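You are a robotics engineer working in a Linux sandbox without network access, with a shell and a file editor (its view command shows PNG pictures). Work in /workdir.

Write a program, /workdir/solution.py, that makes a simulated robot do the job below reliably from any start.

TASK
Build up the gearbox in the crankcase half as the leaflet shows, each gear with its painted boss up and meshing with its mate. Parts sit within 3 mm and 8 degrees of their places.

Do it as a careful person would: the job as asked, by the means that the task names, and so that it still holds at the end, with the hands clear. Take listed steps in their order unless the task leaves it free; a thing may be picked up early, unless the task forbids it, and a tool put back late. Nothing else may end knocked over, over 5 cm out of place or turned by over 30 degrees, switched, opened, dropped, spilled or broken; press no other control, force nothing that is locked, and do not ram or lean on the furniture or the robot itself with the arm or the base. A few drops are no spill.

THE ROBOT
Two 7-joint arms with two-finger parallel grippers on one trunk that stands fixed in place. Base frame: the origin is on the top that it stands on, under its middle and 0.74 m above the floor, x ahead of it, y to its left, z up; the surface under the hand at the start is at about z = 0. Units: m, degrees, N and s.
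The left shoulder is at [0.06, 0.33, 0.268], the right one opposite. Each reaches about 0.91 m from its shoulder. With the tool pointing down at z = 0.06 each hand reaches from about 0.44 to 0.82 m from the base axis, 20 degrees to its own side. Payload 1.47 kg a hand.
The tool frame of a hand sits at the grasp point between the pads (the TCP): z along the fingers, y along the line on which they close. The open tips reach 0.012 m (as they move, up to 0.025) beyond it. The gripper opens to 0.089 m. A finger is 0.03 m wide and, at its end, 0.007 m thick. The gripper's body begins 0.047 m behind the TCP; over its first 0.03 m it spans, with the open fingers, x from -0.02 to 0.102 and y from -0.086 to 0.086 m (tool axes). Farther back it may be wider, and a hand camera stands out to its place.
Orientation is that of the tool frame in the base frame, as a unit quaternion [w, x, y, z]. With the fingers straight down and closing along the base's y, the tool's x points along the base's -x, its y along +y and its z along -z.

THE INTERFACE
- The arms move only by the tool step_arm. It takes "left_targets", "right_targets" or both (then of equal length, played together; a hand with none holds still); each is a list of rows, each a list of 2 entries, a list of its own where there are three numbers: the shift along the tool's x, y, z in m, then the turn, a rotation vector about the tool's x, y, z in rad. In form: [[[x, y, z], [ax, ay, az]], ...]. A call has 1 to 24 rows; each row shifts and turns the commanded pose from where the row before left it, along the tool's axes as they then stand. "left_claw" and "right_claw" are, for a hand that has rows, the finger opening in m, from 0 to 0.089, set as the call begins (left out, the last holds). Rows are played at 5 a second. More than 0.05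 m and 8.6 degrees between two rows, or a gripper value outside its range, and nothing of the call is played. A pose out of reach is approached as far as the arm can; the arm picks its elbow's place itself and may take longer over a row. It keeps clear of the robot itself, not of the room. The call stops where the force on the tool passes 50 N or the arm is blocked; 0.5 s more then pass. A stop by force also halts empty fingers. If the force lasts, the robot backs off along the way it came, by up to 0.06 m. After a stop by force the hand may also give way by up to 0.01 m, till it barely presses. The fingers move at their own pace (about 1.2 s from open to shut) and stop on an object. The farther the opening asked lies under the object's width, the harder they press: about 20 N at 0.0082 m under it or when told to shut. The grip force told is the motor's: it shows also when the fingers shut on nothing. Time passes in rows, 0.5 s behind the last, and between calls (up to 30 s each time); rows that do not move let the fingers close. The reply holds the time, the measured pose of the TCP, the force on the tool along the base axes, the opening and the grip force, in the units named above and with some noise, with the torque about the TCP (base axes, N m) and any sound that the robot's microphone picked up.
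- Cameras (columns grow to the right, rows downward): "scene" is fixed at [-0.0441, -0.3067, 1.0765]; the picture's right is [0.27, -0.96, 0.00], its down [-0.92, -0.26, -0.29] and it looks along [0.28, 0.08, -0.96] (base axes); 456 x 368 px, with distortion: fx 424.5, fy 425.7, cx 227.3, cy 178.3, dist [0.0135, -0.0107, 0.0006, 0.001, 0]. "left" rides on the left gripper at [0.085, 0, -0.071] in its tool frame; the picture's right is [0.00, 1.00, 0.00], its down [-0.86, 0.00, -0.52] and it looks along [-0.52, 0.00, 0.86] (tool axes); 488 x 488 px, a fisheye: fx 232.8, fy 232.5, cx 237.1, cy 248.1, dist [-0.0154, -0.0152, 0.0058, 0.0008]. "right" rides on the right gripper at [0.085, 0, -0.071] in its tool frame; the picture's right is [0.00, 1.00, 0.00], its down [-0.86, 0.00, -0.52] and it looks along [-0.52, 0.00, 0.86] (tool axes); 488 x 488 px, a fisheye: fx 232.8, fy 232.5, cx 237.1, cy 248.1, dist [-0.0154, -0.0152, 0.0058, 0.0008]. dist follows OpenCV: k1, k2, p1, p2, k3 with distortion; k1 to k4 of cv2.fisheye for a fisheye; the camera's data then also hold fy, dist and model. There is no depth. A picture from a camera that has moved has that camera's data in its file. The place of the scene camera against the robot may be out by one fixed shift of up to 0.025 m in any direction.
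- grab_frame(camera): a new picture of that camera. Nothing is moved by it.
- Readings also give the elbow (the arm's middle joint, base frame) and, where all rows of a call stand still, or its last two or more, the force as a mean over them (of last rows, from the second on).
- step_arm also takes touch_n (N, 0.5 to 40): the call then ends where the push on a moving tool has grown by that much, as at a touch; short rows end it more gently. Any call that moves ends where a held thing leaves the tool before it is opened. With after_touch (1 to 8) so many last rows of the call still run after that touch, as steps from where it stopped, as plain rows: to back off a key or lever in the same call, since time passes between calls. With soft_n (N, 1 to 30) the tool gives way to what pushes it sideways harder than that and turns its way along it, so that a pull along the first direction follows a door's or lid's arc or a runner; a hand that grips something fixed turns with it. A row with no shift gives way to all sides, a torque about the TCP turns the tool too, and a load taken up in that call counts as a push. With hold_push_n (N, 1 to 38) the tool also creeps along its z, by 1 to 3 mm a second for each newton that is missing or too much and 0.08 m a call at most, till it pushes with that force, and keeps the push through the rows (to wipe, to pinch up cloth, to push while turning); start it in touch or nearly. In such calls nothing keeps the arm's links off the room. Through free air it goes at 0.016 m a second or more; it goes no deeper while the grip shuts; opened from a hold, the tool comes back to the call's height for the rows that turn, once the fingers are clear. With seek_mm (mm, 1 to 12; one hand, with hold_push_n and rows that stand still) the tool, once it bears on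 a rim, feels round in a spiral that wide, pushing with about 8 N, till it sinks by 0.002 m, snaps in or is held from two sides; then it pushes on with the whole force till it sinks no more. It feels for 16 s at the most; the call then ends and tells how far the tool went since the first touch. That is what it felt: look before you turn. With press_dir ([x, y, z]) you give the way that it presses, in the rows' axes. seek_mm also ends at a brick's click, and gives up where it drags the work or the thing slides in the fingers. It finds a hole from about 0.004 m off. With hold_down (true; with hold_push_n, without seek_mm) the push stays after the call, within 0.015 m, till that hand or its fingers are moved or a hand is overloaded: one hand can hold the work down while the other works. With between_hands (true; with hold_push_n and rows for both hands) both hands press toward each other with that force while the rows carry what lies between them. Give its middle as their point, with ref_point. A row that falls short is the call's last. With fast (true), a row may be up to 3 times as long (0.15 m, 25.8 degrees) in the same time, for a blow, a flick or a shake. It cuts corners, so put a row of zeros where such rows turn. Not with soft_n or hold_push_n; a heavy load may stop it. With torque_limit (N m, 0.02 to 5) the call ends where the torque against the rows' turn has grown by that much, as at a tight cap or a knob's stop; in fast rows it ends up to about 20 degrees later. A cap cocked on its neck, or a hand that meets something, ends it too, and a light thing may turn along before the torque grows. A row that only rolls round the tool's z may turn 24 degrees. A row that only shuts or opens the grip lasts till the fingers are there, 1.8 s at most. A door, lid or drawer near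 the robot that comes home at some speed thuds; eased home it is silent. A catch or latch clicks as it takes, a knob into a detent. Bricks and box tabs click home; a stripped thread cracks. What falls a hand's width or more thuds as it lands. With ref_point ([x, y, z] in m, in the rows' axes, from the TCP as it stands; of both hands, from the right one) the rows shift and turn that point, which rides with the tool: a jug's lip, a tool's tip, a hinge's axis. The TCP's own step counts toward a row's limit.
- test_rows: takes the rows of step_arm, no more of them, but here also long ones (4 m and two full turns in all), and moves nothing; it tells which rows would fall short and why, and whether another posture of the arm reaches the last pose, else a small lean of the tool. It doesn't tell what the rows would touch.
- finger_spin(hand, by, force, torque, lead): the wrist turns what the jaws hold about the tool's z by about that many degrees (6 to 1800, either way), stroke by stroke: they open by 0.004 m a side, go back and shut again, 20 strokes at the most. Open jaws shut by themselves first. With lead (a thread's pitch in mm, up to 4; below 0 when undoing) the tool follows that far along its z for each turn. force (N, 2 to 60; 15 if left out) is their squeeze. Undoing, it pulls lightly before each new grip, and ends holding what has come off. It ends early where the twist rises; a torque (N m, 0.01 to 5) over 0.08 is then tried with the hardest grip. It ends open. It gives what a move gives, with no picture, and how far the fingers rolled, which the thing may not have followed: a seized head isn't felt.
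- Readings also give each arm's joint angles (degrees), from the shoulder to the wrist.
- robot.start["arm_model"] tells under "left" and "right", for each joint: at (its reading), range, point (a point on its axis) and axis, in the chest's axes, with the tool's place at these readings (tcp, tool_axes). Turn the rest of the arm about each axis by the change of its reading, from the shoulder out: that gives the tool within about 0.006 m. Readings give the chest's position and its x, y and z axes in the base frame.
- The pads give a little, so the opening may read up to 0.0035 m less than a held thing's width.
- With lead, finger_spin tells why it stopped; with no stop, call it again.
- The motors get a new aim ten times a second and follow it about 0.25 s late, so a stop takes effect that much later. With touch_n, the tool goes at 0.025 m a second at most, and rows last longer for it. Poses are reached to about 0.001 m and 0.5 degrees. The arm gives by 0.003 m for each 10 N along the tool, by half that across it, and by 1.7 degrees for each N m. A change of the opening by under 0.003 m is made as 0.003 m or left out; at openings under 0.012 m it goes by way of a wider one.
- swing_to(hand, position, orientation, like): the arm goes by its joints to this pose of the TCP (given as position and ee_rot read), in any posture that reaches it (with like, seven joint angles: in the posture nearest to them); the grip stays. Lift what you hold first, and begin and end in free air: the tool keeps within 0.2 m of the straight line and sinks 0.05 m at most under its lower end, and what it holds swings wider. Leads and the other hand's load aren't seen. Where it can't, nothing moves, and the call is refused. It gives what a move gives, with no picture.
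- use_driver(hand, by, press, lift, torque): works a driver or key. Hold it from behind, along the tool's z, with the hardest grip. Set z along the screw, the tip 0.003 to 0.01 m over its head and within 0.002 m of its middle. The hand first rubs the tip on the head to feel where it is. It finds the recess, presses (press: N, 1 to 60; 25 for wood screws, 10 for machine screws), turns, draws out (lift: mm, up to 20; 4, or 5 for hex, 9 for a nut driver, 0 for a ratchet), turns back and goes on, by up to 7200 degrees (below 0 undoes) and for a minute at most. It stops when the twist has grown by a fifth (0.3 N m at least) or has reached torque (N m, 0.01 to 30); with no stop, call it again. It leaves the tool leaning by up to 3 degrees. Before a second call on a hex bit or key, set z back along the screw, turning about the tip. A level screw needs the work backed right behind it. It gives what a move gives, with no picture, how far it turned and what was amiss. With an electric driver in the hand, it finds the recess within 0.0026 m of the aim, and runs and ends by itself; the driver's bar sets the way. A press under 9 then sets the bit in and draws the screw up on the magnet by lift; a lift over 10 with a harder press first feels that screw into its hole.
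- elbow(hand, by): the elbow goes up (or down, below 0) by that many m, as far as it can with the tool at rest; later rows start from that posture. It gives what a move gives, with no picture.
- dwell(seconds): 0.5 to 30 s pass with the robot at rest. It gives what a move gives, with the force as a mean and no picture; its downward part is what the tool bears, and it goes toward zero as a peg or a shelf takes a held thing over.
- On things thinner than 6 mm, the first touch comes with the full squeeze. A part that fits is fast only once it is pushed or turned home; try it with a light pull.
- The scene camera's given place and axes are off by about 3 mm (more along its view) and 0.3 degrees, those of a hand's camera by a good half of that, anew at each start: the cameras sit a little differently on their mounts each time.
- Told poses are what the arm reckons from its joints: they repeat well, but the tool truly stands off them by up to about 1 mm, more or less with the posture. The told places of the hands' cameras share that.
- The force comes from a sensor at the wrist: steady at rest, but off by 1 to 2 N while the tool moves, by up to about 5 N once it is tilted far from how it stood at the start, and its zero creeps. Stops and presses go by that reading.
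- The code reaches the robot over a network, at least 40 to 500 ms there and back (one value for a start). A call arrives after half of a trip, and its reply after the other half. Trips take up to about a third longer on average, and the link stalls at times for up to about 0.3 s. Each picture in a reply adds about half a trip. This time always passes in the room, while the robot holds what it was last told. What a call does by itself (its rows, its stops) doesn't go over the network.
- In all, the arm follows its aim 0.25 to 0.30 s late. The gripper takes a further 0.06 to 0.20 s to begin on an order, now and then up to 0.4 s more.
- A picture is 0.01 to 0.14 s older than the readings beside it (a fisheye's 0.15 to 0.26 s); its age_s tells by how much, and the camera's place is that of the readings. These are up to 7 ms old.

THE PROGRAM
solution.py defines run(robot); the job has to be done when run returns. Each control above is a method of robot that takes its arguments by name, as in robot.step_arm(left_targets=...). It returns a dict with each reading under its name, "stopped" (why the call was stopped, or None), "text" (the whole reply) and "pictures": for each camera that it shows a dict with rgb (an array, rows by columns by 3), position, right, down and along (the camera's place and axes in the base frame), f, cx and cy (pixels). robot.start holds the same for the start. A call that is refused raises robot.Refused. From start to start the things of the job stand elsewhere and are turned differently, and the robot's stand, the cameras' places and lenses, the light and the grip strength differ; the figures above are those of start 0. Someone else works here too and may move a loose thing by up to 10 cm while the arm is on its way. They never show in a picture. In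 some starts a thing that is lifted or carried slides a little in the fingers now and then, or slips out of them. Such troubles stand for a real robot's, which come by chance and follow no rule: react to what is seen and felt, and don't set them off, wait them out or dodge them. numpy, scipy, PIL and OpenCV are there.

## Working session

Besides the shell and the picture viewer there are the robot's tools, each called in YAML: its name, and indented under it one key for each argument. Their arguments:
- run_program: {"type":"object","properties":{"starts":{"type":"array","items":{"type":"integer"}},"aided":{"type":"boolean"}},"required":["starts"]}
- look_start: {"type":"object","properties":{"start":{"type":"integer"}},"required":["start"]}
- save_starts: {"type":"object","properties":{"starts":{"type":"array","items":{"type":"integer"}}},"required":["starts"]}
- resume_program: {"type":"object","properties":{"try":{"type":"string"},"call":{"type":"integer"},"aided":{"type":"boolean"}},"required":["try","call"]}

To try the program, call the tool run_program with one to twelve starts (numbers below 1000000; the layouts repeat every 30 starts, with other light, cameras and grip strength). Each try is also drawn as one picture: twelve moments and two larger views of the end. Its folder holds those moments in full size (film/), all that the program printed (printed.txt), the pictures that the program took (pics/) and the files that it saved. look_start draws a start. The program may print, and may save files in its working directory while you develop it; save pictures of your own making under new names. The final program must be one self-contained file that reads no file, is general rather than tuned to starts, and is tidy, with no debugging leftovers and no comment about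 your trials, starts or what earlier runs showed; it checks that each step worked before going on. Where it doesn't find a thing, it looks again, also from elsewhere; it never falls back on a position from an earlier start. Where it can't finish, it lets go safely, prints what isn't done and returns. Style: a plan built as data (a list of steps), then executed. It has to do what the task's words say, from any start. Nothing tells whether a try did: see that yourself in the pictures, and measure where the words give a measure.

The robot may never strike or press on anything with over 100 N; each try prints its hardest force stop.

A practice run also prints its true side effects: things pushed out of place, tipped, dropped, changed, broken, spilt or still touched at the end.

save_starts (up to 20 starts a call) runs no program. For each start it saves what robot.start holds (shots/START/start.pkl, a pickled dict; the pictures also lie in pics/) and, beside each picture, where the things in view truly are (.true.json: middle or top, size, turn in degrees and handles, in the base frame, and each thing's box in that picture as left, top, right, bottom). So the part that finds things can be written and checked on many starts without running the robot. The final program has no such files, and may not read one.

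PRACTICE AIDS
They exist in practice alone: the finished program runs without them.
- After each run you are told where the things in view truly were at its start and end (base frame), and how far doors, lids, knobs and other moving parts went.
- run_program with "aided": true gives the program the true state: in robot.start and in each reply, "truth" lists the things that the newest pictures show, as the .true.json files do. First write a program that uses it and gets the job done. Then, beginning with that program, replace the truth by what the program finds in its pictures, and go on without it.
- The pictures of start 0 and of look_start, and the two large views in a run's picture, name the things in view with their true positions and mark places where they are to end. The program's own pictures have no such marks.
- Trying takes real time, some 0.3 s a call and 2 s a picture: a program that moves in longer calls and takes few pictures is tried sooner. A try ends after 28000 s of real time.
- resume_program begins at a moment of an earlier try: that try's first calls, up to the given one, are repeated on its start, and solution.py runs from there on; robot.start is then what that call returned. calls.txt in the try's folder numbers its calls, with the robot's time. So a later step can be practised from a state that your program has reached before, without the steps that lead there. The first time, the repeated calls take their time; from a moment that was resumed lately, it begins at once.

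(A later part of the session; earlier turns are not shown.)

```bash
cd /workdir && cat src/20_fit.py src/25_case.py src/30_shapes.py src/32_room.py
```

```text
# ---------------------------------------------------------------- fitting edges

@dataclass(eq=False)
class Edges:
    """Points on edges, with the edges' directions. Polarity is 1 where the left side is the brighter, 0 if unknown."""
    points: np.ndarray
    tangents: np.ndarray
    polarity: np.ndarray

    def placed(self, pose):
        return Edges(pose(self.points), self.tangents @ pose.axes.T, self.polarity)

    def only(self, kept):
        return Edges(self.points[kept], self.tangents[kept], self.polarity[kept])


def joined(pieces):
    return Edges(*(np.concatenate([getattr(piece, name) for piece in pieces])
                   for name in ("points", "tangents", "polarity")))


def arc(centre, radius, polarity=0, first=0, last=360, pitch=2.0):
    count = max(6, int(np.radians(last - first) * radius / pitch))
    angles = np.radians(first + (last - first) * (np.arange(count) + 0.5) / count)
    outward = np.stack([np.cos(angles), np.sin(angles), 0 * angles], 1)
    return Edges(centre + radius * outward, np.cross(UP, outward), np.full(count, polarity))


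def line(a, b, polarity=0, pitch=2.0):
    count = max(1, int(norm(b - a) / pitch))
    share = (np.arange(count)[:, None] + 0.5) / count
    return Edges(a + share * (b - a), np.tile(unit(b - a), (count, 1)), np.full(count, polarity))


def polygon(corners, polarity=0, pitch=2.0):
    return joined([line(a, b, polarity, pitch) for a, b in zip(corners, np.roll(corners, -1, 0))])


def sample(image, pixels):
    """An image's values at an array of pixel places of any shape."""
    flat = pixels.reshape(-1, 2).astype(np.float32)
    padded = np.zeros((len(flat) // 512 + 1, 512, 2), np.float32)
    padded.reshape(-1, 2)[:len(flat)] = flat
    values = cv2.remap(image, padded, None, cv2.INTER_LINEAR)
    return values.reshape(-1, *image.shape[2:])[:len(flat)].reshape(pixels.shape[:-1] + image.shape[2:])


def seek_edges(view, edges, reach):
    """Seeks each edge in the picture, within a reach in pixels.

    Gives how far off it is found, how fast a shift of its point would make up for that, and how clear it is.
    """
    pixels = view.project(edges.points)
    along = unit(view.project(edges.points + 0.1 * edges.tangents) - pixels)
    across = np.stack([along[:, 1], -along[:, 0]], 1)
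    steps = np.arange(-reach - 0.75, reach + 0.76, 0.25)
    track = pixels[:, None] + steps[:, None] * across[:, None]
    profile = sum(sample(view.smooth, track + side * along[:, None]) for side in (-1, 0, 1)) / 3
    rise, steps = profile[:, 4:] - profile[:, :-4], steps[2:-2]
    polarity = edges.polarity[:, None]
    strength = np.where(polarity == 0, norm(rise) / np.sqrt(3), np.maximum(rise.mean(2) * polarity, 0))
    before, here, after = strength[:, :-2], strength[:, 1:-1], strength[:, 2:]
    merit = np.sqrt(here) * ((here >= before) & (here > after)) * np.exp(-0.5 * (steps[1:-1] / reach) ** 2)
    best = np.arange(len(pixels)), merit.argmax(1)
    before, here, after = before[best], here[best], after[best]
    offset = steps[1:-1][best[1]] + 0.25 * np.clip(0.5 * (before - after) / (before - 2 * here + after - 1e-9), -1, 1)
    clearness = np.clip((here - 2) / 8, 0, 1) * (merit[best] > 0) * view.shows(pixels)
    slope = np.stack([((view.project(edges.points + 0.1 * axis) - pixels) * across).sum(1) for axis in np.eye(3)], 1)
    return offset, 10 * slope, clearness


def robust_step(slopes, offsets, weights, reach, stiffness, strain):
    """The change of the unknowns that best makes up the offsets, against springs that are strained already."""
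    step = np.zeros(slopes.shape[1])
    for softness in (2, 1, 1, 1):
        weighted = slopes.T * (weights / (1 + (4 * (offsets - slopes @ step) / (reach * softness)) ** 2))
        step = np.linalg.solve(weighted @ slopes + stiffness, weighted @ offsets - stiffness @ strain)
    return step


def rigid_slopes(slope, points, about):
    """Slopes by a body's shift and by its turn about a point."""
    return np.hstack([slope, np.radians(np.cross(points - about, slope))])


# ---------------------------------------------------------------- the crankcase half
# Its frame stands on the bench's surface under the main shaft's seat; the lay shaft's seat lies toward -y.

MAIN_SEAT, LAY_SEAT = vec(0, 0, 56), vec(0, -42, 56)
DRUM_BOSS, KICK_BOSS = vec(60, -18.2, 56), vec(-12, -100.2, 56)
NEAR_LUG, FAR_LUG = vec(-74.4, -108.5, 58), vec(74.2, 87.6, 58)
SLOT = vec(-56, -7, 50)
CRANK_BOSS = vec(-4, 76, 48)
BOLT_LUGS = [vec(x, y, 58) for x, y in ((91.5, 27.35), (93.5, -66.6), (36.5, -129.1), (-58.1, -121.7),
                                        (-85.5, -3.5), (-64.5, 109.4), (11.6, 132.3))]
RIM = np.array([(100, -22), (98, -50), (91, -72), (62, -106), (30, -131), (0, -136), (-30, -133), (-58, -120),
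                (-73, -90), (-80, -50), (-83, 0), (-81, 60), (-75, 90), (-62, 110), (-30, 124), (10, 130), (38, 126),
                (56, 113), (66, 88), (68, 62), (75, 42), (89, 26), (97, 5)], float)
RIM_TOP, WALL, CASE_FLOOR = 58, 6, 30
CASE_POSTS = ([(MAIN_SEAT, 25), (LAY_SEAT, 25), (DRUM_BOSS, 14), (KICK_BOSS, 14), (CRANK_BOSS, 34),
               (NEAR_LUG, 10.6), (FAR_LUG, 10.6)] + [(lug, 7) for lug in BOLT_LUGS])

# As (x, x, y, y, top): the board that the case is fixed on, with the shafts' rack, the washers' rail and the holders
# of the strainer and of the dowels; then the case's stand, the web between its seats and the strainer's pocket.
WOODEN_BLOCKS = [(-180.5, 129, -412, 387, 12), (74, 110.5, 162.5, 363, 35), (-75, -67, 165, 280, 20),
                 (-136, -114, -256, -198, 22), (-138, -114, -367, -287, 20)]
CASE_BLOCKS = [(-75, 75, -134, 111, 20), (-25, 25, -42, 0, 56), (-63, -49, -34, 20, 50)]


def tub_distance(points):
    flat = np.stack([outline_distance(points, RIM), points[..., 2]], -1)
    return np.minimum(box_distance(flat, vec(-WALL, 0), vec(0, RIM_TOP)),
                      box_distance(flat, vec(-999, 0), vec(0, CASE_FLOOR)))


def rectangle(centre, half_x, half_y):
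    return centre + np.array([(1, 1, 0), (-1, 1, 0), (-1, -1, 0), (1, -1, 0)]) * (half_x, half_y, 0)


def case_edges():
    """The edges of the machined faces, which are brighter than what lies round them."""
    pieces = [arc(MAIN_SEAT, 25, 1, 0, 180), arc(LAY_SEAT, 25, 1, 180, 360),
              line(LAY_SEAT + 25 * EAST, MAIN_SEAT + 25 * EAST, 1),
              line(MAIN_SEAT - 25 * EAST, LAY_SEAT - 25 * EAST, 1),
              polygon(rectangle(SLOT, 7.1, 27.1), 1), polygon(rectangle(SLOT, 2.7, 22.3), -1),
              arc(CRANK_BOSS, 34, 1)]
    for seat in MAIN_SEAT, LAY_SEAT:
        pieces += [arc(seat, 17.7, -1), arc(seat - 6 * UP, 7.5, -1)]
    for boss, bore in (DRUM_BOSS, 6.4), (KICK_BOSS, 7.4):
        pieces += [arc(boss, 14, 1), arc(boss, bore, -1)]
    for lug, radius, bore in [(NEAR_LUG, 10.6, 5.3), (FAR_LUG, 10.6, 5.3)] + [(lug, 7, 2.4) for lug in BOLT_LUGS]:
        outward = azimuth(lug * (2, 1, 0))
        pieces += [arc(lug, radius, 1, outward - 80, outward + 80), arc(lug, bore, -1)]
    return joined(pieces)


CASE_EDGES = case_edges()


def spot_case(views):
    """Tries the case's edges at every place and turn in front of the robot, on level copies of the pictures."""
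    pitch, half = 2.0, 75
    grid = np.stack(np.meshgrid(np.arange(0, 700, pitch), np.arange(-650, 650, pitch), [57.0], indexing="ij"), -1)[:, :, 0]
    slope = 0
    for view in views:
        pixels = view.project(grid)
        level = cv2.GaussianBlur(sample(view.smooth.mean(2), pixels), (0, 0), 1)
        rise = np.stack(np.gradient(level), -1)
        slope = slope + rise / (norm(rise)[..., None] + 3) * view.shows(pixels)[..., None]
    slope = cv2.GaussianBlur(slope.astype(np.float32), (0, 0), 0.7)
    found = []
    for angle in range(0, 360, 2):
        edges = CASE_EDGES.placed(Pose(np.zeros(3), turn(UP, angle)))
        pattern = np.zeros((2 * half + 1, 2 * half + 1, 2), np.float32)
        cells = tuple(np.round(edges.points[:, :2] / pitch + half).astype(int).T)
        pattern[cells] = np.cross(UP, edges.tangents)[:, :2] * edges.polarity[:, None]
        match = cv2.matchTemplate(slope, pattern, cv2.TM_CCORR)
        row, column = np.unravel_index(match.argmax(), match.shape)
        found.append((match.max() / len(edges.points), angle, row + half, column + half))
    score, angle, row, column = max(found)
    return Pose(grid[row, column] * (1, 1, 0), turn(UP, angle)), score


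def fit_case(case, views, mount, mount_spread, reaches=(5, 3, 2, 1.5, 1.5)):
    """Fits the case's pose and a camera's mount to pictures. Also gives the share of the edges that agree."""
    stiffness = np.diag(np.concatenate([vec(20, 20, 0.01, 0.001, 0.001, 20), np.repeat(mount_spread, 3)]) ** -2)
    given, mount = mount, mount.copy()
    for reach in reaches:
        edges, rows = CASE_EDGES.placed(case), []
        for view in views:
            view = view.mounted(mount)
            offset, slope, clearness = seek_edges(view, edges, reach)
            by_camera = -rigid_slopes(slope, edges.points, view.pose.at).reshape(-1, 3) @ view.pose.axes
            rows.append((np.hstack([rigid_slopes(slope, edges.points, case.at), by_camera.reshape(-1, 6)]),
                         offset, clearness))
        slopes, offsets, weights = map(np.concatenate, zip(*rows))
        step = robust_step(slopes, offsets, weights, reach, stiffness, np.concatenate([np.zeros(6), (mount - given)[:6]]))
        case = Pose(case.at + step[:3] * (1, 1, 0), turn(UP, step[5]) @ case.axes)
        mount[:6] += step[6:]
    return case, mount, np.mean(weights * (abs(offsets) < 0.6))


def white_of(case, views):
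    """A camera's colour cast, from the case's bare faces."""
    faces = case(joined([arc(MAIN_SEAT, 21.5, 0, 0, 180), arc(LAY_SEAT, 21.5, 0, 180, 360),
                         arc(DRUM_BOSS, 10), arc(KICK_BOSS, 10.5)]).points)
    colour = np.median(np.concatenate([sample(view.smooth, view.project(faces)) for view in views]), 0)
    return colour / colour.mean()


# ---------------------------------------------------------------- the parts' shapes
# A part's frame has its origin in the middle of its foot, and z along its axis.

MODULE = 1.75


class Shape:
    """What a part looks like: its edges, points in layers from its core to its surround, and whence each is seen."""
    teeth = 0

    def prepare(self, edges, directions):
        self.edges, self.directions = edges, directions
        cloud = np.random.default_rng(0).uniform(self.low - 8, self.high + 8, (50000, 3))
        depth = self.distance(cloud)
        skin = cloud[(depth > -1.5) & (depth < -0.5)]
        self.skin = skin[self.tint(skin) >= 0][:300]
        self.skin_tint = self.tint(self.skin)
        self.halo = cloud[(depth > 2) & (depth < 4)][:300]
        self.core = cloud[depth < max(-4.5, 0.6 * depth.min())][:60]
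        self.bulk = cloud[depth < 0, 2].mean()
        self.reversible = self.distance(self.skin * (1, 1, -1) + self.height * UP).max() < 0
        self.surround = cloud[(depth > 5) & (depth < 8)][:200]
        march = np.concatenate([np.arange(0, 10, 0.75), np.arange(10, 100, 2)])[:, None, None]

        def nearest(points, steps):
            return np.array([self.distance(points + steps * way).min(0) for way in directions])

        self.edge_seen = (nearest(edges.points, march[1:]) > -0.25) & (abs(directions @ edges.tangents.T) < 0.97)
        self.skin_seen = nearest(self.skin, march[4:]) > 0.3
        self.halo_seen = np.minimum(nearest(self.halo, march), nearest(self.halo, -march)) > 1.5


class Turned(Shape):
    """A part made on a lathe: sections (low, high, radius, tint) and painted rings (height, inner, outer, tint).

    One section may be rough, with teeth or a spring in place of clean edges. A chamfer is (depth, width).
    """
    round = True

    def __init__(self, sections, bore=0.0, rings=(), rough=None, teeth=0, chamfer=(0, 0)):
        self.sections, self.bore, self.rings, self.teeth = sections, bore, rings, teeth
        self.height = sections[-1][1]
        self.radius = max(section[2] for section in sections)
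        self.low, self.high = vec(-self.radius, -self.radius, 0), vec(self.radius, self.radius, self.height)
        self.rough = None if rough is None else sections[rough]
        pitch = 1.0 if self.radius < 6 else 2.0
        plain = [section for section in sections if section is not self.rough]
        depth, width = chamfer
        circles = {(np.clip(z, depth, self.height - depth), round(radius)): radius
                   for low, high, radius, _ in plain for z in (low, high)}
        if width:
            circles |= {(0, 0): sections[0][2] - width, (self.height, 0): sections[-1][2] - width}
        circles |= {(z, round(radius)): radius for z, inner, outer, _ in rings for radius in (inner, outer)}
        circles |= {(z, 0): bore for z in (0, self.height) if bore}
        pieces = [arc(z * UP, radius, pitch=pitch) for (z, _), radius in circles.items()]
        pieces += [line(vec(0, side * radius, low), vec(0, side * radius, high), pitch=pitch)
                   for low, high, radius, _ in plain for side in (-1, 1) if high - low > 3]
        slants = np.radians(np.arange(3, 180, 6))
        self.prepare(joined(pieces), np.stack([np.sin(slants), 0 * slants, np.cos(slants)], 1))

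    def distance(self, points):
        flat = np.stack([np.hypot(points[..., 0], points[..., 1]), points[..., 2]], -1)
        return np.min([box_distance(flat, vec(self.bore or -radius, low), vec(radius, high))
                       for low, high, radius, _ in self.sections], 0)

    def lowest(self, axes):
        """How far above the foot the lowest point lies, in an attitude."""
        level = np.hypot(*axes[2, :2])
        return min(z * axes[2, 2] - radius * level for low, high, radius, _ in self.sections for z in (low, high))

    def tint(self, points):
        """The tint at points of the skin; none (-1) in the bore, among the teeth and where paint ends."""
        radial, height = norm(points[:, :2]), points[:, 2]
        tints = np.full(len(points), GREY)
        for low, high, _, tint in self.sections:
            tints[(height > low) & (height < high)] = tint
        for z, inner, outer, tint in self.rings:
            tints[(abs(height - z) < 3.5) & (radial > inner - 1) & (radial < outer + 2)] = -1
            tints[(abs(height - z) < 1.6) & (radial > inner + 0.5) & (radial < outer - 0.5)] = tint
        in_bore = (radial < self.bore + 1.5) & (abs(height - self.height / 2) < self.height / 2 - 1.5) & (self.bore > 0)
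        return np.where(in_bore | (radial > self.radius - 3) & (self.teeth > 0), -1, tints)

    @staticmethod
    def facing(axes, toward):
        """The same axis, with x turned toward a direction."""
        side = unit(np.cross(axes[..., 2], toward + 1e-6))
        return np.stack([np.cross(side, axes[..., 2]), side, axes[..., 2]], -1)


class Plate(Shape):
    """A flat frame, long along x and thin along y, round a window of brass gauze."""
    round = False

    def __init__(self, length, thickness, height, border):
        self.height, self.radius, self.border = height, length / 2, border
        self.low, self.high = vec(-length / 2, -thickness / 2, 0), vec(length / 2, thickness / 2, height)
        corners = corners_of(self.low, self.high)
        pieces = [line(a, b) for a, b in itertools.combinations(corners, 2) if np.sum(a != b) == 1]
        ways = np.array([way for way in itertools.product((-1, -0.3, 0.3, 1), repeat=3) if 1 in np.abs(way)])
        self.prepare(joined(pieces), unit(ways))

    def distance(self, points):
        return box_distance(points, self.low, self.high)

    def lowest(self, axes):
        return (corners_of(self.low, self.high) @ axes[2]).min()

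    def tint(self, points):
        return np.where(box_distance(points[:, ::2], self.low[::2], self.high[::2]) < -self.border, YELLOW, GREY)

    @staticmethod
    def facing(axes, toward):
        return axes


def gear(teeth, paint):
    tip = MODULE * (teeth / 2 + 1)
    ring = [(8.5, 12, min(16.6, tip - 4.5), paint)] if teeth > 17 else []
    return Turned([(0, 8.5, tip, GREY), (8.5, 12, 12, GREY), (12, 16.2, 12.2, paint)], 7.7, ring, 0, teeth)


BEARING = Turned([(0, 11, 17.2, GREY)], 7.6, [(z, 10.5, 14.5, ORANGE) for z in (0, 11)])
MAIN_SHAFT = Turned([(0, 23, 7.3, GREY), (23, 33, 14, GREY), (33, 40.5, 10, GREY), (40.5, 103.3, 7.3, GREY)],
                    rough=1, teeth=14, chamfer=(1.3, 1.3))
LAY_SHAFT = Turned([(0, 23, 7.3, GREY), (23, 25, 9.7, GREY), (25, 103.3, 7.3, GREY)], chamfer=(1.3, 1.3))
WASHER = Turned([(0, 2, 13.4, GREY)], 7.9)
DRUM = Turned([(0, 18, 6, GREY), (18, 80, 17.1, GREY), (80, 92.3, 5.8, GREY)], chamfer=(0.8, 0.8))
SPINDLE = Turned([(0, 17.5, 6.8, GREY), (17.5, 22.5, 13.5, YELLOW), (22.5, 46, 12.4, GREY), (46, 50.3, 14, YELLOW),
                  (50.3, 88.4, 6.8, GREY)], rough=2, chamfer=(0.8, 0.8))
DOWEL = Turned([(0, 20, 5, GREY)], chamfer=(0.8, 2))
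STRAINER = Plate(44, 5, 34, 4)


# ---------------------------------------------------------------- what stands in the way

MARGIN = 10.0
LEAFLET_SLANT, LEAFLET_TOP, CLUTTER_TOP = 61.5, 275, 90


class Solid:
    """A thing in the room: its frame, the box round it in that frame, and a finer distance if it has one.

    The plain ones are those of the background's tint.
    """

    def __init__(self, pose, low, high, distance=None, plain=False):
        self.pose, self.plain = pose, plain
        self.distance = distance or (lambda points: box_distance(points, low, high))
        corners = pose(corners_of(low, high))
        self.low, self.high = corners.min(0), corners.max(0)

    def gaps(self, points, margin=MARGIN):
        """How far each set of points stays from it, up to a margin. The points are sets by points by 3."""
        near = np.ones(points.shape[:2], bool)
        for k in range(3):
            near &= (points[..., k] > self.low[k] - margin) & (points[..., k] < self.high[k] + margin)
        gaps = np.full(len(points), margin, float)
        np.minimum.at(gaps, np.nonzero(near)[0], self.distance(self.pose.local(points[near])))
        return gaps


def prism(flat_distance, top):
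    """The distance from an upright body, given the one from its ground plan."""
    return lambda points: box_distance(np.stack([flat_distance(points), points[:, 2]], 1), vec(-999, 0), vec(0, top))


def post(at, radius, top):
    return Solid(Pose(at * (1, 1, 0)), vec(-radius, -radius, 0), vec(radius, radius, top),
                 prism(lambda points: norm(points[:, :2]) - radius, top))


def fixed_solids(case):
    """The bench, the board with its racks, and the case's floor, wall and bosses."""
    solids = [Solid(Pose(np.zeros(3)), vec(-2000, -2000, -500), vec(2000, 2000, 0), plain=True)]
    solids += [Solid(case, vec(x0, y0, 0), vec(x1, y1, top), plain=True) for x0, x1, y0, y1, top in WOODEN_BLOCKS]
    solids += [Solid(case, vec(x0, y0, 0), vec(x1, y1, top)) for x0, x1, y0, y1, top in CASE_BLOCKS]
    solids += [post(case(at), radius, at[2]) for at, radius in CASE_POSTS]
    return solids + [Solid(case, vec(-90, -140, 0), vec(105, 135, RIM_TOP), tub_distance)]


def robot_solids(shoulders):
    """The trunk with its foot and its bracket, and each arm's column with its flange."""
    origin = np.zeros(3)
    return ([post(origin, 22, 1100), post(origin, 51, 85), Solid(Pose(origin), vec(-130, -29, 0), vec(68, 29, 105))]
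            + [post(at, *size) for at in shoulders for size in ((68, 15), (56, 330))])


def hand_solid(tool, opening):
    boxes = np.array([*hand_boxes(opening), WRIST_BOX])
    return Solid(tool, boxes[:, 0].min(0), boxes[:, 1].max(0),
                 lambda points: box_distance(points[:, None], boxes[:, 0], boxes[:, 1]).min(1))


def large_thing(case, footprint):
    """What stands on a footprint: behind the case the leaflet, which leans back; elsewhere a bin or the like."""
    points = case.local(footprint)[:, :2]
    rows = np.round(points[:, 1] / 10)
    if points[:, 0].min() > 100 and np.ptp(points[:, 1]) > 300:
        front = np.array([min(points[rows == row], key=lambda point: point[0]) for row in np.unique(rows)[3:-3]])
        skew, foot = np.polyfit(front[:, 1], front[:, 0], 1)
        frame = case * Pose(vec(foot - 2, 0, 0), turn(UP, -np.degrees(np.arctan(skew))))
        across = frame.local(footprint)
        across = across[across[:, 0] < 40, 1]
        low, high = vec(0, across.min() - 3, 0), vec(300, across.max() + 3, LEAFLET_TOP)
        face = turn(NORTH, -LEAFLET_SLANT) @ UP
        return Solid(frame, low, high, lambda local: np.maximum(box_distance(local, low, high), local @ face))
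    outline = cv2.boxPoints(cv2.minAreaRect(points.astype(np.float32))).astype(float)[::-1]
    return Solid(case, np.append(outline.min(0) - 12, 0), np.append(outline.max(0) + 12, CLUTTER_TOP),
                 prism(lambda local: outline_distance(local, outline) - np.minimum(local[:, 2] / 5, 12), CLUTTER_TOP))


def gaps_to(solids, points, margin=MARGIN):
    """How far each set of points stays from each of the solids that are near: sets by solids."""
    flat = points.reshape(-1, 3)
    low, high = flat.min(0, initial=np.inf) - margin, flat.max(0, initial=-np.inf) + margin
    near = [solid for solid in solids if (solid.low < high).all() and (solid.high > low).all()]
    return np.stack([np.full(len(points), margin)] + [solid.gaps(points, margin) for solid in near], 1)


def gaps_along(solids, points, poses, margin=MARGIN):
    return gaps_to(solids, np.array([pose(points) for pose in poses], np.float32), margin)


def meets(solids, points, directions, length=150):
    """Which rays run into a solid."""
    rays = points[:, None] + np.arange(2, length, 3.5)[:, None] * unit(directions)[:, None]
    return gaps_to(solids, rays, 0).min(1) < -0.5


def crowding(gaps):
    """A cost that grows as the gaps close, and rules a pose out where one of them is all but shut."""
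    return np.where(gaps.min(-1) < 0.7, np.inf, (3 * (1 - gaps / MARGIN) ** 3).sum(-1))
```

```bash
cd /workdir && cat src/34_sight.py src/35_find.py
```

```text
# ---------------------------------------------------------------- matching a part with pictures

CHANCE = np.random.default_rng(1)
UNTOLD = 0.6


def spaced(chosen, count):
    """At most so many of the chosen, evenly spread, as indices."""
    indices = np.flatnonzero(chosen)
    return indices[np.linspace(0, len(indices) - 1, min(count, len(indices))).astype(int)]


class Sight:
    """What a view would show of a part that stands about at a pose, among the solids in the room."""

    def __init__(self, shape, pose, view, solids):
        self.shape, self.view = shape, view
        self.toward = view.pose.at - pose.along(shape.height / 2)
        frame = self.facing(pose)
        row = (shape.directions @ (self.toward @ frame.axes)).argmax()

        def shown(points):
            return view.shows(view.project(frame(points))) & ~meets(solids, frame(points), view.pose.at - frame(points))

        def on_background(points):
            return ~meets([solid for solid in solids if not solid.plain], frame(points), frame(points) - view.pose.at)

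        edges = shape.edges.only(shape.edge_seen[row])
        self.edges = edges.only(shown(edges.points))
        self.share = len(self.edges.points) / len(edges.points)
        skin, halo = spaced(shape.skin_seen[row], 60), spaced(shape.halo_seen[row], 40)
        skin, halo = skin[shown(shape.skin[skin])], halo[shown(shape.halo[halo])]
        self.spots = np.concatenate([shape.skin[skin], shape.halo[halo]])
        self.tints = np.concatenate([shape.skin_tint[skin], np.full(len(halo), BACKGROUND)])
        self.shares = np.repeat([0.35 / max(len(skin), 10), 0.2 / max(len(halo), 10)], [len(skin), len(halo)])
        self.shares *= on_background(self.spots) | ~np.isin(self.tints, (GREY, BACKGROUND))
        if shape.teeth:
            face = shape.rough[int(self.toward @ pose.axis > 0)]
            angles = np.arange(4 * shape.teeth) * 90 / shape.teeth
            self.pitch_circle = (shape.radius - MODULE) * heading(angles) + face * UP
            self.teeth_shown = shown(self.pitch_circle)

    def facing(self, pose):
        return Pose(pose.at, self.shape.facing(pose.axes, self.toward))

    def rate(self, at, axes, broad=False):
        """How well each of some poses explains the picture, up to 1: by its edges, its tints and its teeth."""
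        view, turned = self.view, self.shape.facing(axes, self.toward).transpose(0, 2, 1)

        def pixels(points):
            return view.project(at[:, None] + points @ turned)

        edges = self.edges.only(spaced(np.ones(len(self.edges.points)), 80))
        on_edge = pixels(edges.points)
        run = pixels(edges.points + edges.tangents) - on_edge
        (x, y), lengths = np.moveaxis(unit(run), -1, 0), norm(run[0])
        grain = sample(view.broad_grain if broad else view.grain, on_edge)
        mark = (grain[..., 0] * (y * y - x * x) - grain[..., 1] * 2 * x * y) @ lengths / max(lengths.sum(), 12)
        mark = 0.6 * np.minimum(mark, 0.3 + 0.5 * mark)
        support = (view.tints[view.cells(pixels(self.spots))] * TINT_SUPPORT[self.tints]).sum(-1)
        mark += 0.5 * UNTOLD + (support - UNTOLD) @ self.shares
        if self.shape.teeth:
            shades = sample(view.smooth, pixels(self.pitch_circle))
            ripple = (shades - np.roll(shades, 2, 1)) * self.teeth_shown[:, None]
            ripple /= norm(ripple)[..., None] + 3
            beat = np.einsum("pkc,k->pc", ripple, 1j ** np.arange(len(self.pitch_circle)))
            mark += 0.5 * (norm(abs(beat)) - 0.25 * self.teeth_shown.sum()) / max(self.teeth_shown.sum(), 60)
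        return mark


def sights_of(shape, pose, views, solids, count=5):
    """The part as the nearest views would show it."""
    middle = pose.along(shape.height / 2)
    showing = [view for view in views if view.shows(view.project(middle)) and norm(view.pose.at - middle) < 480]
    showing.sort(key=lambda view: norm(view.pose.at - middle))
    return [Sight(shape, pose, view, solids) for view in showing[:count]]


def rate(sights, poses, broad=False):
    at, axes = np.array([pose.at for pose in poses]), np.array([pose.axes for pose in poses])
    mark = np.average([sight.rate(at, axes, broad) for sight in sights], 0,
                      [(sight.share + 0.01) / norm(sight.toward) for sight in sights])
    return 0.3 + (mark - 0.3) * min(1, max(sight.share for sight in sights) / 0.6)


def jostle(sights, pose, spread, rounds, crowd=60):
    """Improves a pose by trying many near it, round after round. Also gives its rating."""
    spread = np.array(spread, float)
    for _ in range(rounds):
        middle = pose.along(sights[0].shape.height / 2)
        steps = CHANCE.normal(size=(crowd, 6)) * spread
        steps[0] = 0
        poses = [pose.turned(rotation, middle).shifted(step[:3]) for rotation, step in zip(turn(steps[:, 3:]), steps)]
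        best = steps[np.argsort(-rate(sights, poses, spread[0] > 1.8))[:crowd // 10]]
        pose = pose.turned(turn(best[:, 3:].mean(0)), middle).shifted(best[:, :3].mean(0))
        spread = 0.5 * spread + 0.4 * best.std(0)
    return pose, rate(sights, [pose])[0]


def fit_pose(sights, pose, spread, reaches=(3, 2, 1.5, 1.5), axes=np.eye(3)):
    """Fits a part's edges to the pictures, within a spread of shifts and turns. Also gives the share that agree."""
    springs = np.kron(np.eye(2), axes) / spread
    stiffness, strain = springs @ springs.T, np.zeros(6)
    for reach in reaches:
        middle, rows = pose.along(sights[0].shape.height / 2), []
        for sight in sights:
            edges = sight.edges.placed(sight.facing(pose))
            offset, slope, clearness = seek_edges(sight.view, edges, reach)
            rows.append((rigid_slopes(slope, edges.points, middle), offset, clearness))
        slopes, offsets, weights = map(np.concatenate, zip(*rows))
        step = robust_step(slopes, offsets, weights, reach, stiffness, strain)
        strain += step
        pose = pose.turned(turn(step[3:]), middle).shifted(step[:3])
    return pose, np.sum(weights * (abs(offsets) < 0.6)) / max(len(weights), 20)


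# ---------------------------------------------------------------- finding parts

VOXEL = 4.0
LEVELS = (0, 12, 20)
FOUND = 0.46


class Hull:
    """A box of the room in voxels: how surely each one is filled, with which paint, and how surely it is empty."""

    def __init__(self, views, low, high):
        self.low = low
        self.grid = np.stack(np.meshgrid(*(np.arange(a, b, VOXEL) for a, b in zip(low, high)), indexing="ij"), -1)
        counts = np.zeros(self.grid.shape[:3], np.float32)
        sums = np.zeros(counts.shape + (BACKGROUND + 1,), np.float32)
        for view in views:
            near = np.nonzero(norm(self.grid[:, :, 0] - view.pose.at) < 470)
            cells = view.cells(view.project(self.grid[near]))
            sums[near] += view.tints[cells] * view.free[cells][..., None]
            counts[near] += view.free[cells]
        shares = np.moveaxis(sums / np.maximum(counts, 2)[..., None], -1, 0)
        filled = shares[:BACKGROUND].sum(0) ** 2
        self.evidence = np.array([filled, *(filled ** 0.3 * shares[1:BACKGROUND] ** 0.7), 1 - filled])

    def footprints(self):
        """Where large things stand."""
        filled = (self.evidence[GREY, :, :, 0] > 0.6).astype(np.uint8)
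        labels, count = ndimage.label(cv2.morphologyEx(filled, cv2.MORPH_OPEN, np.ones((9, 9), np.uint8)))
        return [self.grid[labels == label, 0] for label in range(1, count + 1) if np.sum(labels == label) > 400]

    def leave_out(self, solids, margin):
        cells = np.argwhere(self.evidence[GREY] > 0.03)
        inside = gaps_to(solids, self.grid[tuple(cells.T)][:, None], margin).min(1) < margin
        self.evidence[(slice(BACKGROUND), *cells[inside].T)] = 0

    def match(self, shape, axes, level):
        """For a part that rests on a level in one attitude: how well it matches at each place, and its foot's height.

        The upper side counts for more, since low down bare steel mirrors the board.
        """
        foot = level - shape.lowest(axes)
        core = shape.core @ axes.T
        weights = 0.3 + (core[:, 2] - core[:, 2].min()) / np.ptp(core[:, 2])
        surround = shape.surround @ axes.T
        surround = surround[surround[:, 2] > core[:, 2].mean() - 3][:40]
        painted = spaced(shape.skin_tint != GREY, 30)
        groups = [(core, GREY, weights / weights.sum()), (surround, BACKGROUND, 0.7 / len(surround)),
                  (shape.skin[painted] @ axes.T, shape.skin_tint[painted], 0.5 / max(len(painted), 1))]
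        _, rows, columns, layers = self.evidence.shape
        total = np.zeros((rows, columns), np.float32)
        for points, channels, weights in groups:
            cells = np.round((points + (foot - self.low[2]) * UP) / VOXEL).astype(int)
            for i, j, k, channel, weight in np.broadcast(*cells.T, channels, weights):
                layer = self.evidence[channel, max(i, 0):rows + min(i, 0), max(j, 0):columns + min(j, 0),
                                      min(max(k, 0), layers - 1)]
                total[max(-i, 0):rows - max(i, 0), max(-j, 0):columns - max(j, 0)] += np.float32(weight) * layer
        return total, foot

    def guesses(self, shape, attitudes, count):
        """The distinct poses in which a part matches best."""
        found, distinct = [], []
        for axes, level in itertools.product(attitudes, LEVELS):
            total, foot = self.match(shape, axes, level)
            peaks = np.argwhere((total >= cv2.dilate(total, np.ones((5, 5), np.uint8))) & (total > 0.65))
            for i, j in peaks[np.argsort(-total[tuple(peaks.T)])[:count]]:
                found.append((total[i, j], Pose(vec(*self.grid[i, j, 0, :2], foot), axes)))
        for _, pose in sorted(found, key=lambda guess: -guess[0]):
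            if len(distinct) < count and not any(
                    norm(pose.along(shape.height / 2) - other.along(shape.height / 2)) < 10
                    and between(pose.axis, other.axis) < 35 for other in distinct):
                distinct.append(pose)
        return distinct


def tipped(slant, count):
    return [turn(heading(side), slant) for side in np.arange(count) * 360 / count]


def attitudes(shape):
    """The ways in which a part may rest: upright, lying, leaning."""
    if not shape.round:
        return [[turn(UP, side) @ turn(EAST, slant) for side in range(0, end, 15)]
                for slant, end in ((0, 180), (90, 360), (60, 360))]
    if shape.height > 2 * shape.radius + 5:
        return [[np.eye(3)], tipped(90, 36) + tipped(180, 1),
                [axes for slant in (20, 35, 48, 60, 72, 82, 105, 130) for axes in tipped(slant, 24)]]
    return [[np.eye(3)], tipped(28, 8) + tipped(180, 1), tipped(55, 8) + tipped(90, 12) + tipped(150, 8)]


def overlap(shape, pose, other):
    """Whether a part at a pose would fill some of the same room as another."""
    return max(np.mean(other.shape.distance(other.pose.local(pose(shape.skin))) < 0.5),
               np.mean(shape.distance(pose.local(other.pose(other.shape.skin))) < 0.5)) > 0.08


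def buried(shape, pose, solids):
    """Whether a part at a pose would be deep inside something tall, such as the leaflet."""
    tall = [solid for solid in solids if solid.high[2] > RIM_TOP + 5]
    return np.mean(gaps_to(tall, pose(shape.skin)[:, None]).min(1) < -8) > 0.3


def play_of(shape):
    """The shifts and turns by which a rough pose may be out."""
    tilt = min(12, 250 / max(shape.height, 2 * shape.radius))
    return vec(2, 2, 2, tilt, tilt, tilt)


def rested(shape, pose, solids, level=None):
    """The nearest pose in which a part stands or lies flat on the bench, the board or the rail."""
    standing = abs(pose.axis[2]) > 0.7
    axis = unit(pose.axis * ((0, 0, 1) if standing else (1, 1, 0)))
    pose = pose.turned(swing(pose.axis, axis), pose.along(shape.height / 2))
    if not shape.round:
        pose = pose.turned(swing(pose.axes[:, 0], unit(pose.axes[:, 0] * (1, 1, 0))), pose.along(shape.height / 2))
    low = pose.at[2] + shape.lowest(pose.axes)
    probes = np.array([[vec(*pose.along(shape.height / 2)[:2], level - 2)] for level in LEVELS])
    borne = gaps_to([solid for solid in solids if solid.plain], probes).min(1) < 0
    levels = [level for level, held in zip(LEVELS, borne) if held][int(borne[1]):]
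    return pose.shifted(((level or min(levels, key=lambda level: abs(level - low))) - low) * UP)


def polished(shape, pose, views, solids, spread):
    sights = sights_of(shape, pose, views, solids)
    if not sights:
        return pose, 0.0
    pose, _ = jostle(sights, pose, spread, 4)
    fitted, _ = fit_pose(sights, pose, 2 * spread + 0.01)
    scores = rate(sights, [pose, fitted])
    return (fitted if scores[1] > scores[0] - 0.03 else pose), scores.max()


def refined(shape, pose, views, solids):
    """The pose near a rough one that the pictures bear out best, resting flat if they allow it, and its score."""
    flat, flat_score = polished(shape, rested(shape, pose, solids), views, solids, play_of(shape) * (1, 1, 0, 0, 0, 1))
    apart = between(flat.axis, pose.axis) > 10 or norm(flat.at - pose.at) > 7
    free, free_score = polished(shape, pose if apart else flat, views, solids, play_of(shape))
    if flat_score > free_score - 0.04 or abs(free.axis[2]) > 0.99 and norm(free.at - flat.at) < 3:
        return flat, max(flat_score, free_score - 0.04)
    return free, free_score - 0.04


def end_for_end(shape, pose):
    """The pose turned over, with the part's bulk kept where it is."""
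    return pose.turned(turn(pose.axes[:, 1], 180), pose.along(shape.bulk))


def either_way(shape, pose, views, solids):
    """A rough pose refined, or else the same end for end; in doubt a part stands the right way up."""
    ways = [pose] if shape.reversible else [pose, end_for_end(shape, pose)]
    return max((refined(shape, way, views, solids) for way in ways), key=lambda found: found[1] + 0.03 * found[0].axis[2])


def candidates(shape, guesses, views, solids, known, count):
    """The few of some rough poses that the pictures bear out best, refined and scored."""
    tried = []
    for pose in guesses:
        sights = sights_of(shape, pose, views, solids)
        if len(sights) > 1:
            tried.append(jostle(sights, pose, play_of(shape) * (1 if pose.axis[2] == 1 else 2), 4, 50))
    tried = [trial for trial in tried
             if not buried(shape, trial[0], solids) and not any(overlap(shape, trial[0], other) for other in known)]
    tried.sort(key=lambda trial: -trial[1])
    return [refined(shape, pose, views, solids) for pose, _ in tried[:count]]


@dataclass(eq=False)
class Part:
    """One of the gearbox' parts; it has no pose while it is not known where it is."""
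    shape: Shape
    pose: Pose = None
    score: float = 0.0
    last: np.ndarray = None
    seated: bool = False
    mishaps: Counter = field(default_factory=Counter)

    def lose(self, near):
        self.pose, self.score, self.last = None, 0.0, near

    @property
    def middle(self):
        return self.pose.along(self.shape.height / 2)

    @property
    def solid(self):
        return Solid(self.pose, self.shape.low, self.shape.high, self.shape.distance)


def locate(parts, hull, views, room, berths):
    """Finds the parts that have no pose, trying their berths in the board's holders along with the hull's guesses.

    The striking ones come first, as a piece of one can pass for a plain part.
    """
    stages = [[part for part in parts if part.shape not in (MAIN_SHAFT, LAY_SHAFT, WASHER, DOWEL)],
              [part for part in parts if part.shape in (MAIN_SHAFT, LAY_SHAFT)],
              [part for part in parts if part.shape in (WASHER, DOWEL)]]
    passes = [(0, 5, 0.62), (1, 12, 0.6), (2, 16, 0.56), (0, 16, 0.54), (2, 80, FOUND), (0, 16, FOUND)]
    offers = []
    for stage, (way, tries, bar) in itertools.product(stages, passes):
        known = [part for part in parts if part.pose]
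        missing = [part for part in stage if not part.pose]
        if not missing:
            continue
        hull.leave_out([part.solid for part in known], 4)
        solids = room + [part.solid for part in known]
        for shape, count in Counter(part.shape for part in missing).items():
            guesses = hull.guesses(shape, attitudes(shape)[way], tries * count + 2)
            guesses += [pose for owner, pose in berths if owner is shape and not way]
            found = candidates(shape, guesses, views, solids, known, count + way + 1)
            offers += [(score, shape, pose) for pose, score in found]
        for score, shape, pose in sorted(offers, key=lambda offer: -offer[0]):
            takers = [part for part in missing if part.shape is shape and not part.pose]
            if takers and score > bar and not any(overlap(shape, pose, other) for other in parts if other.pose):
                takers[0].pose = pose
                takers[0].score = score
    TRACE("offers", offers)
```

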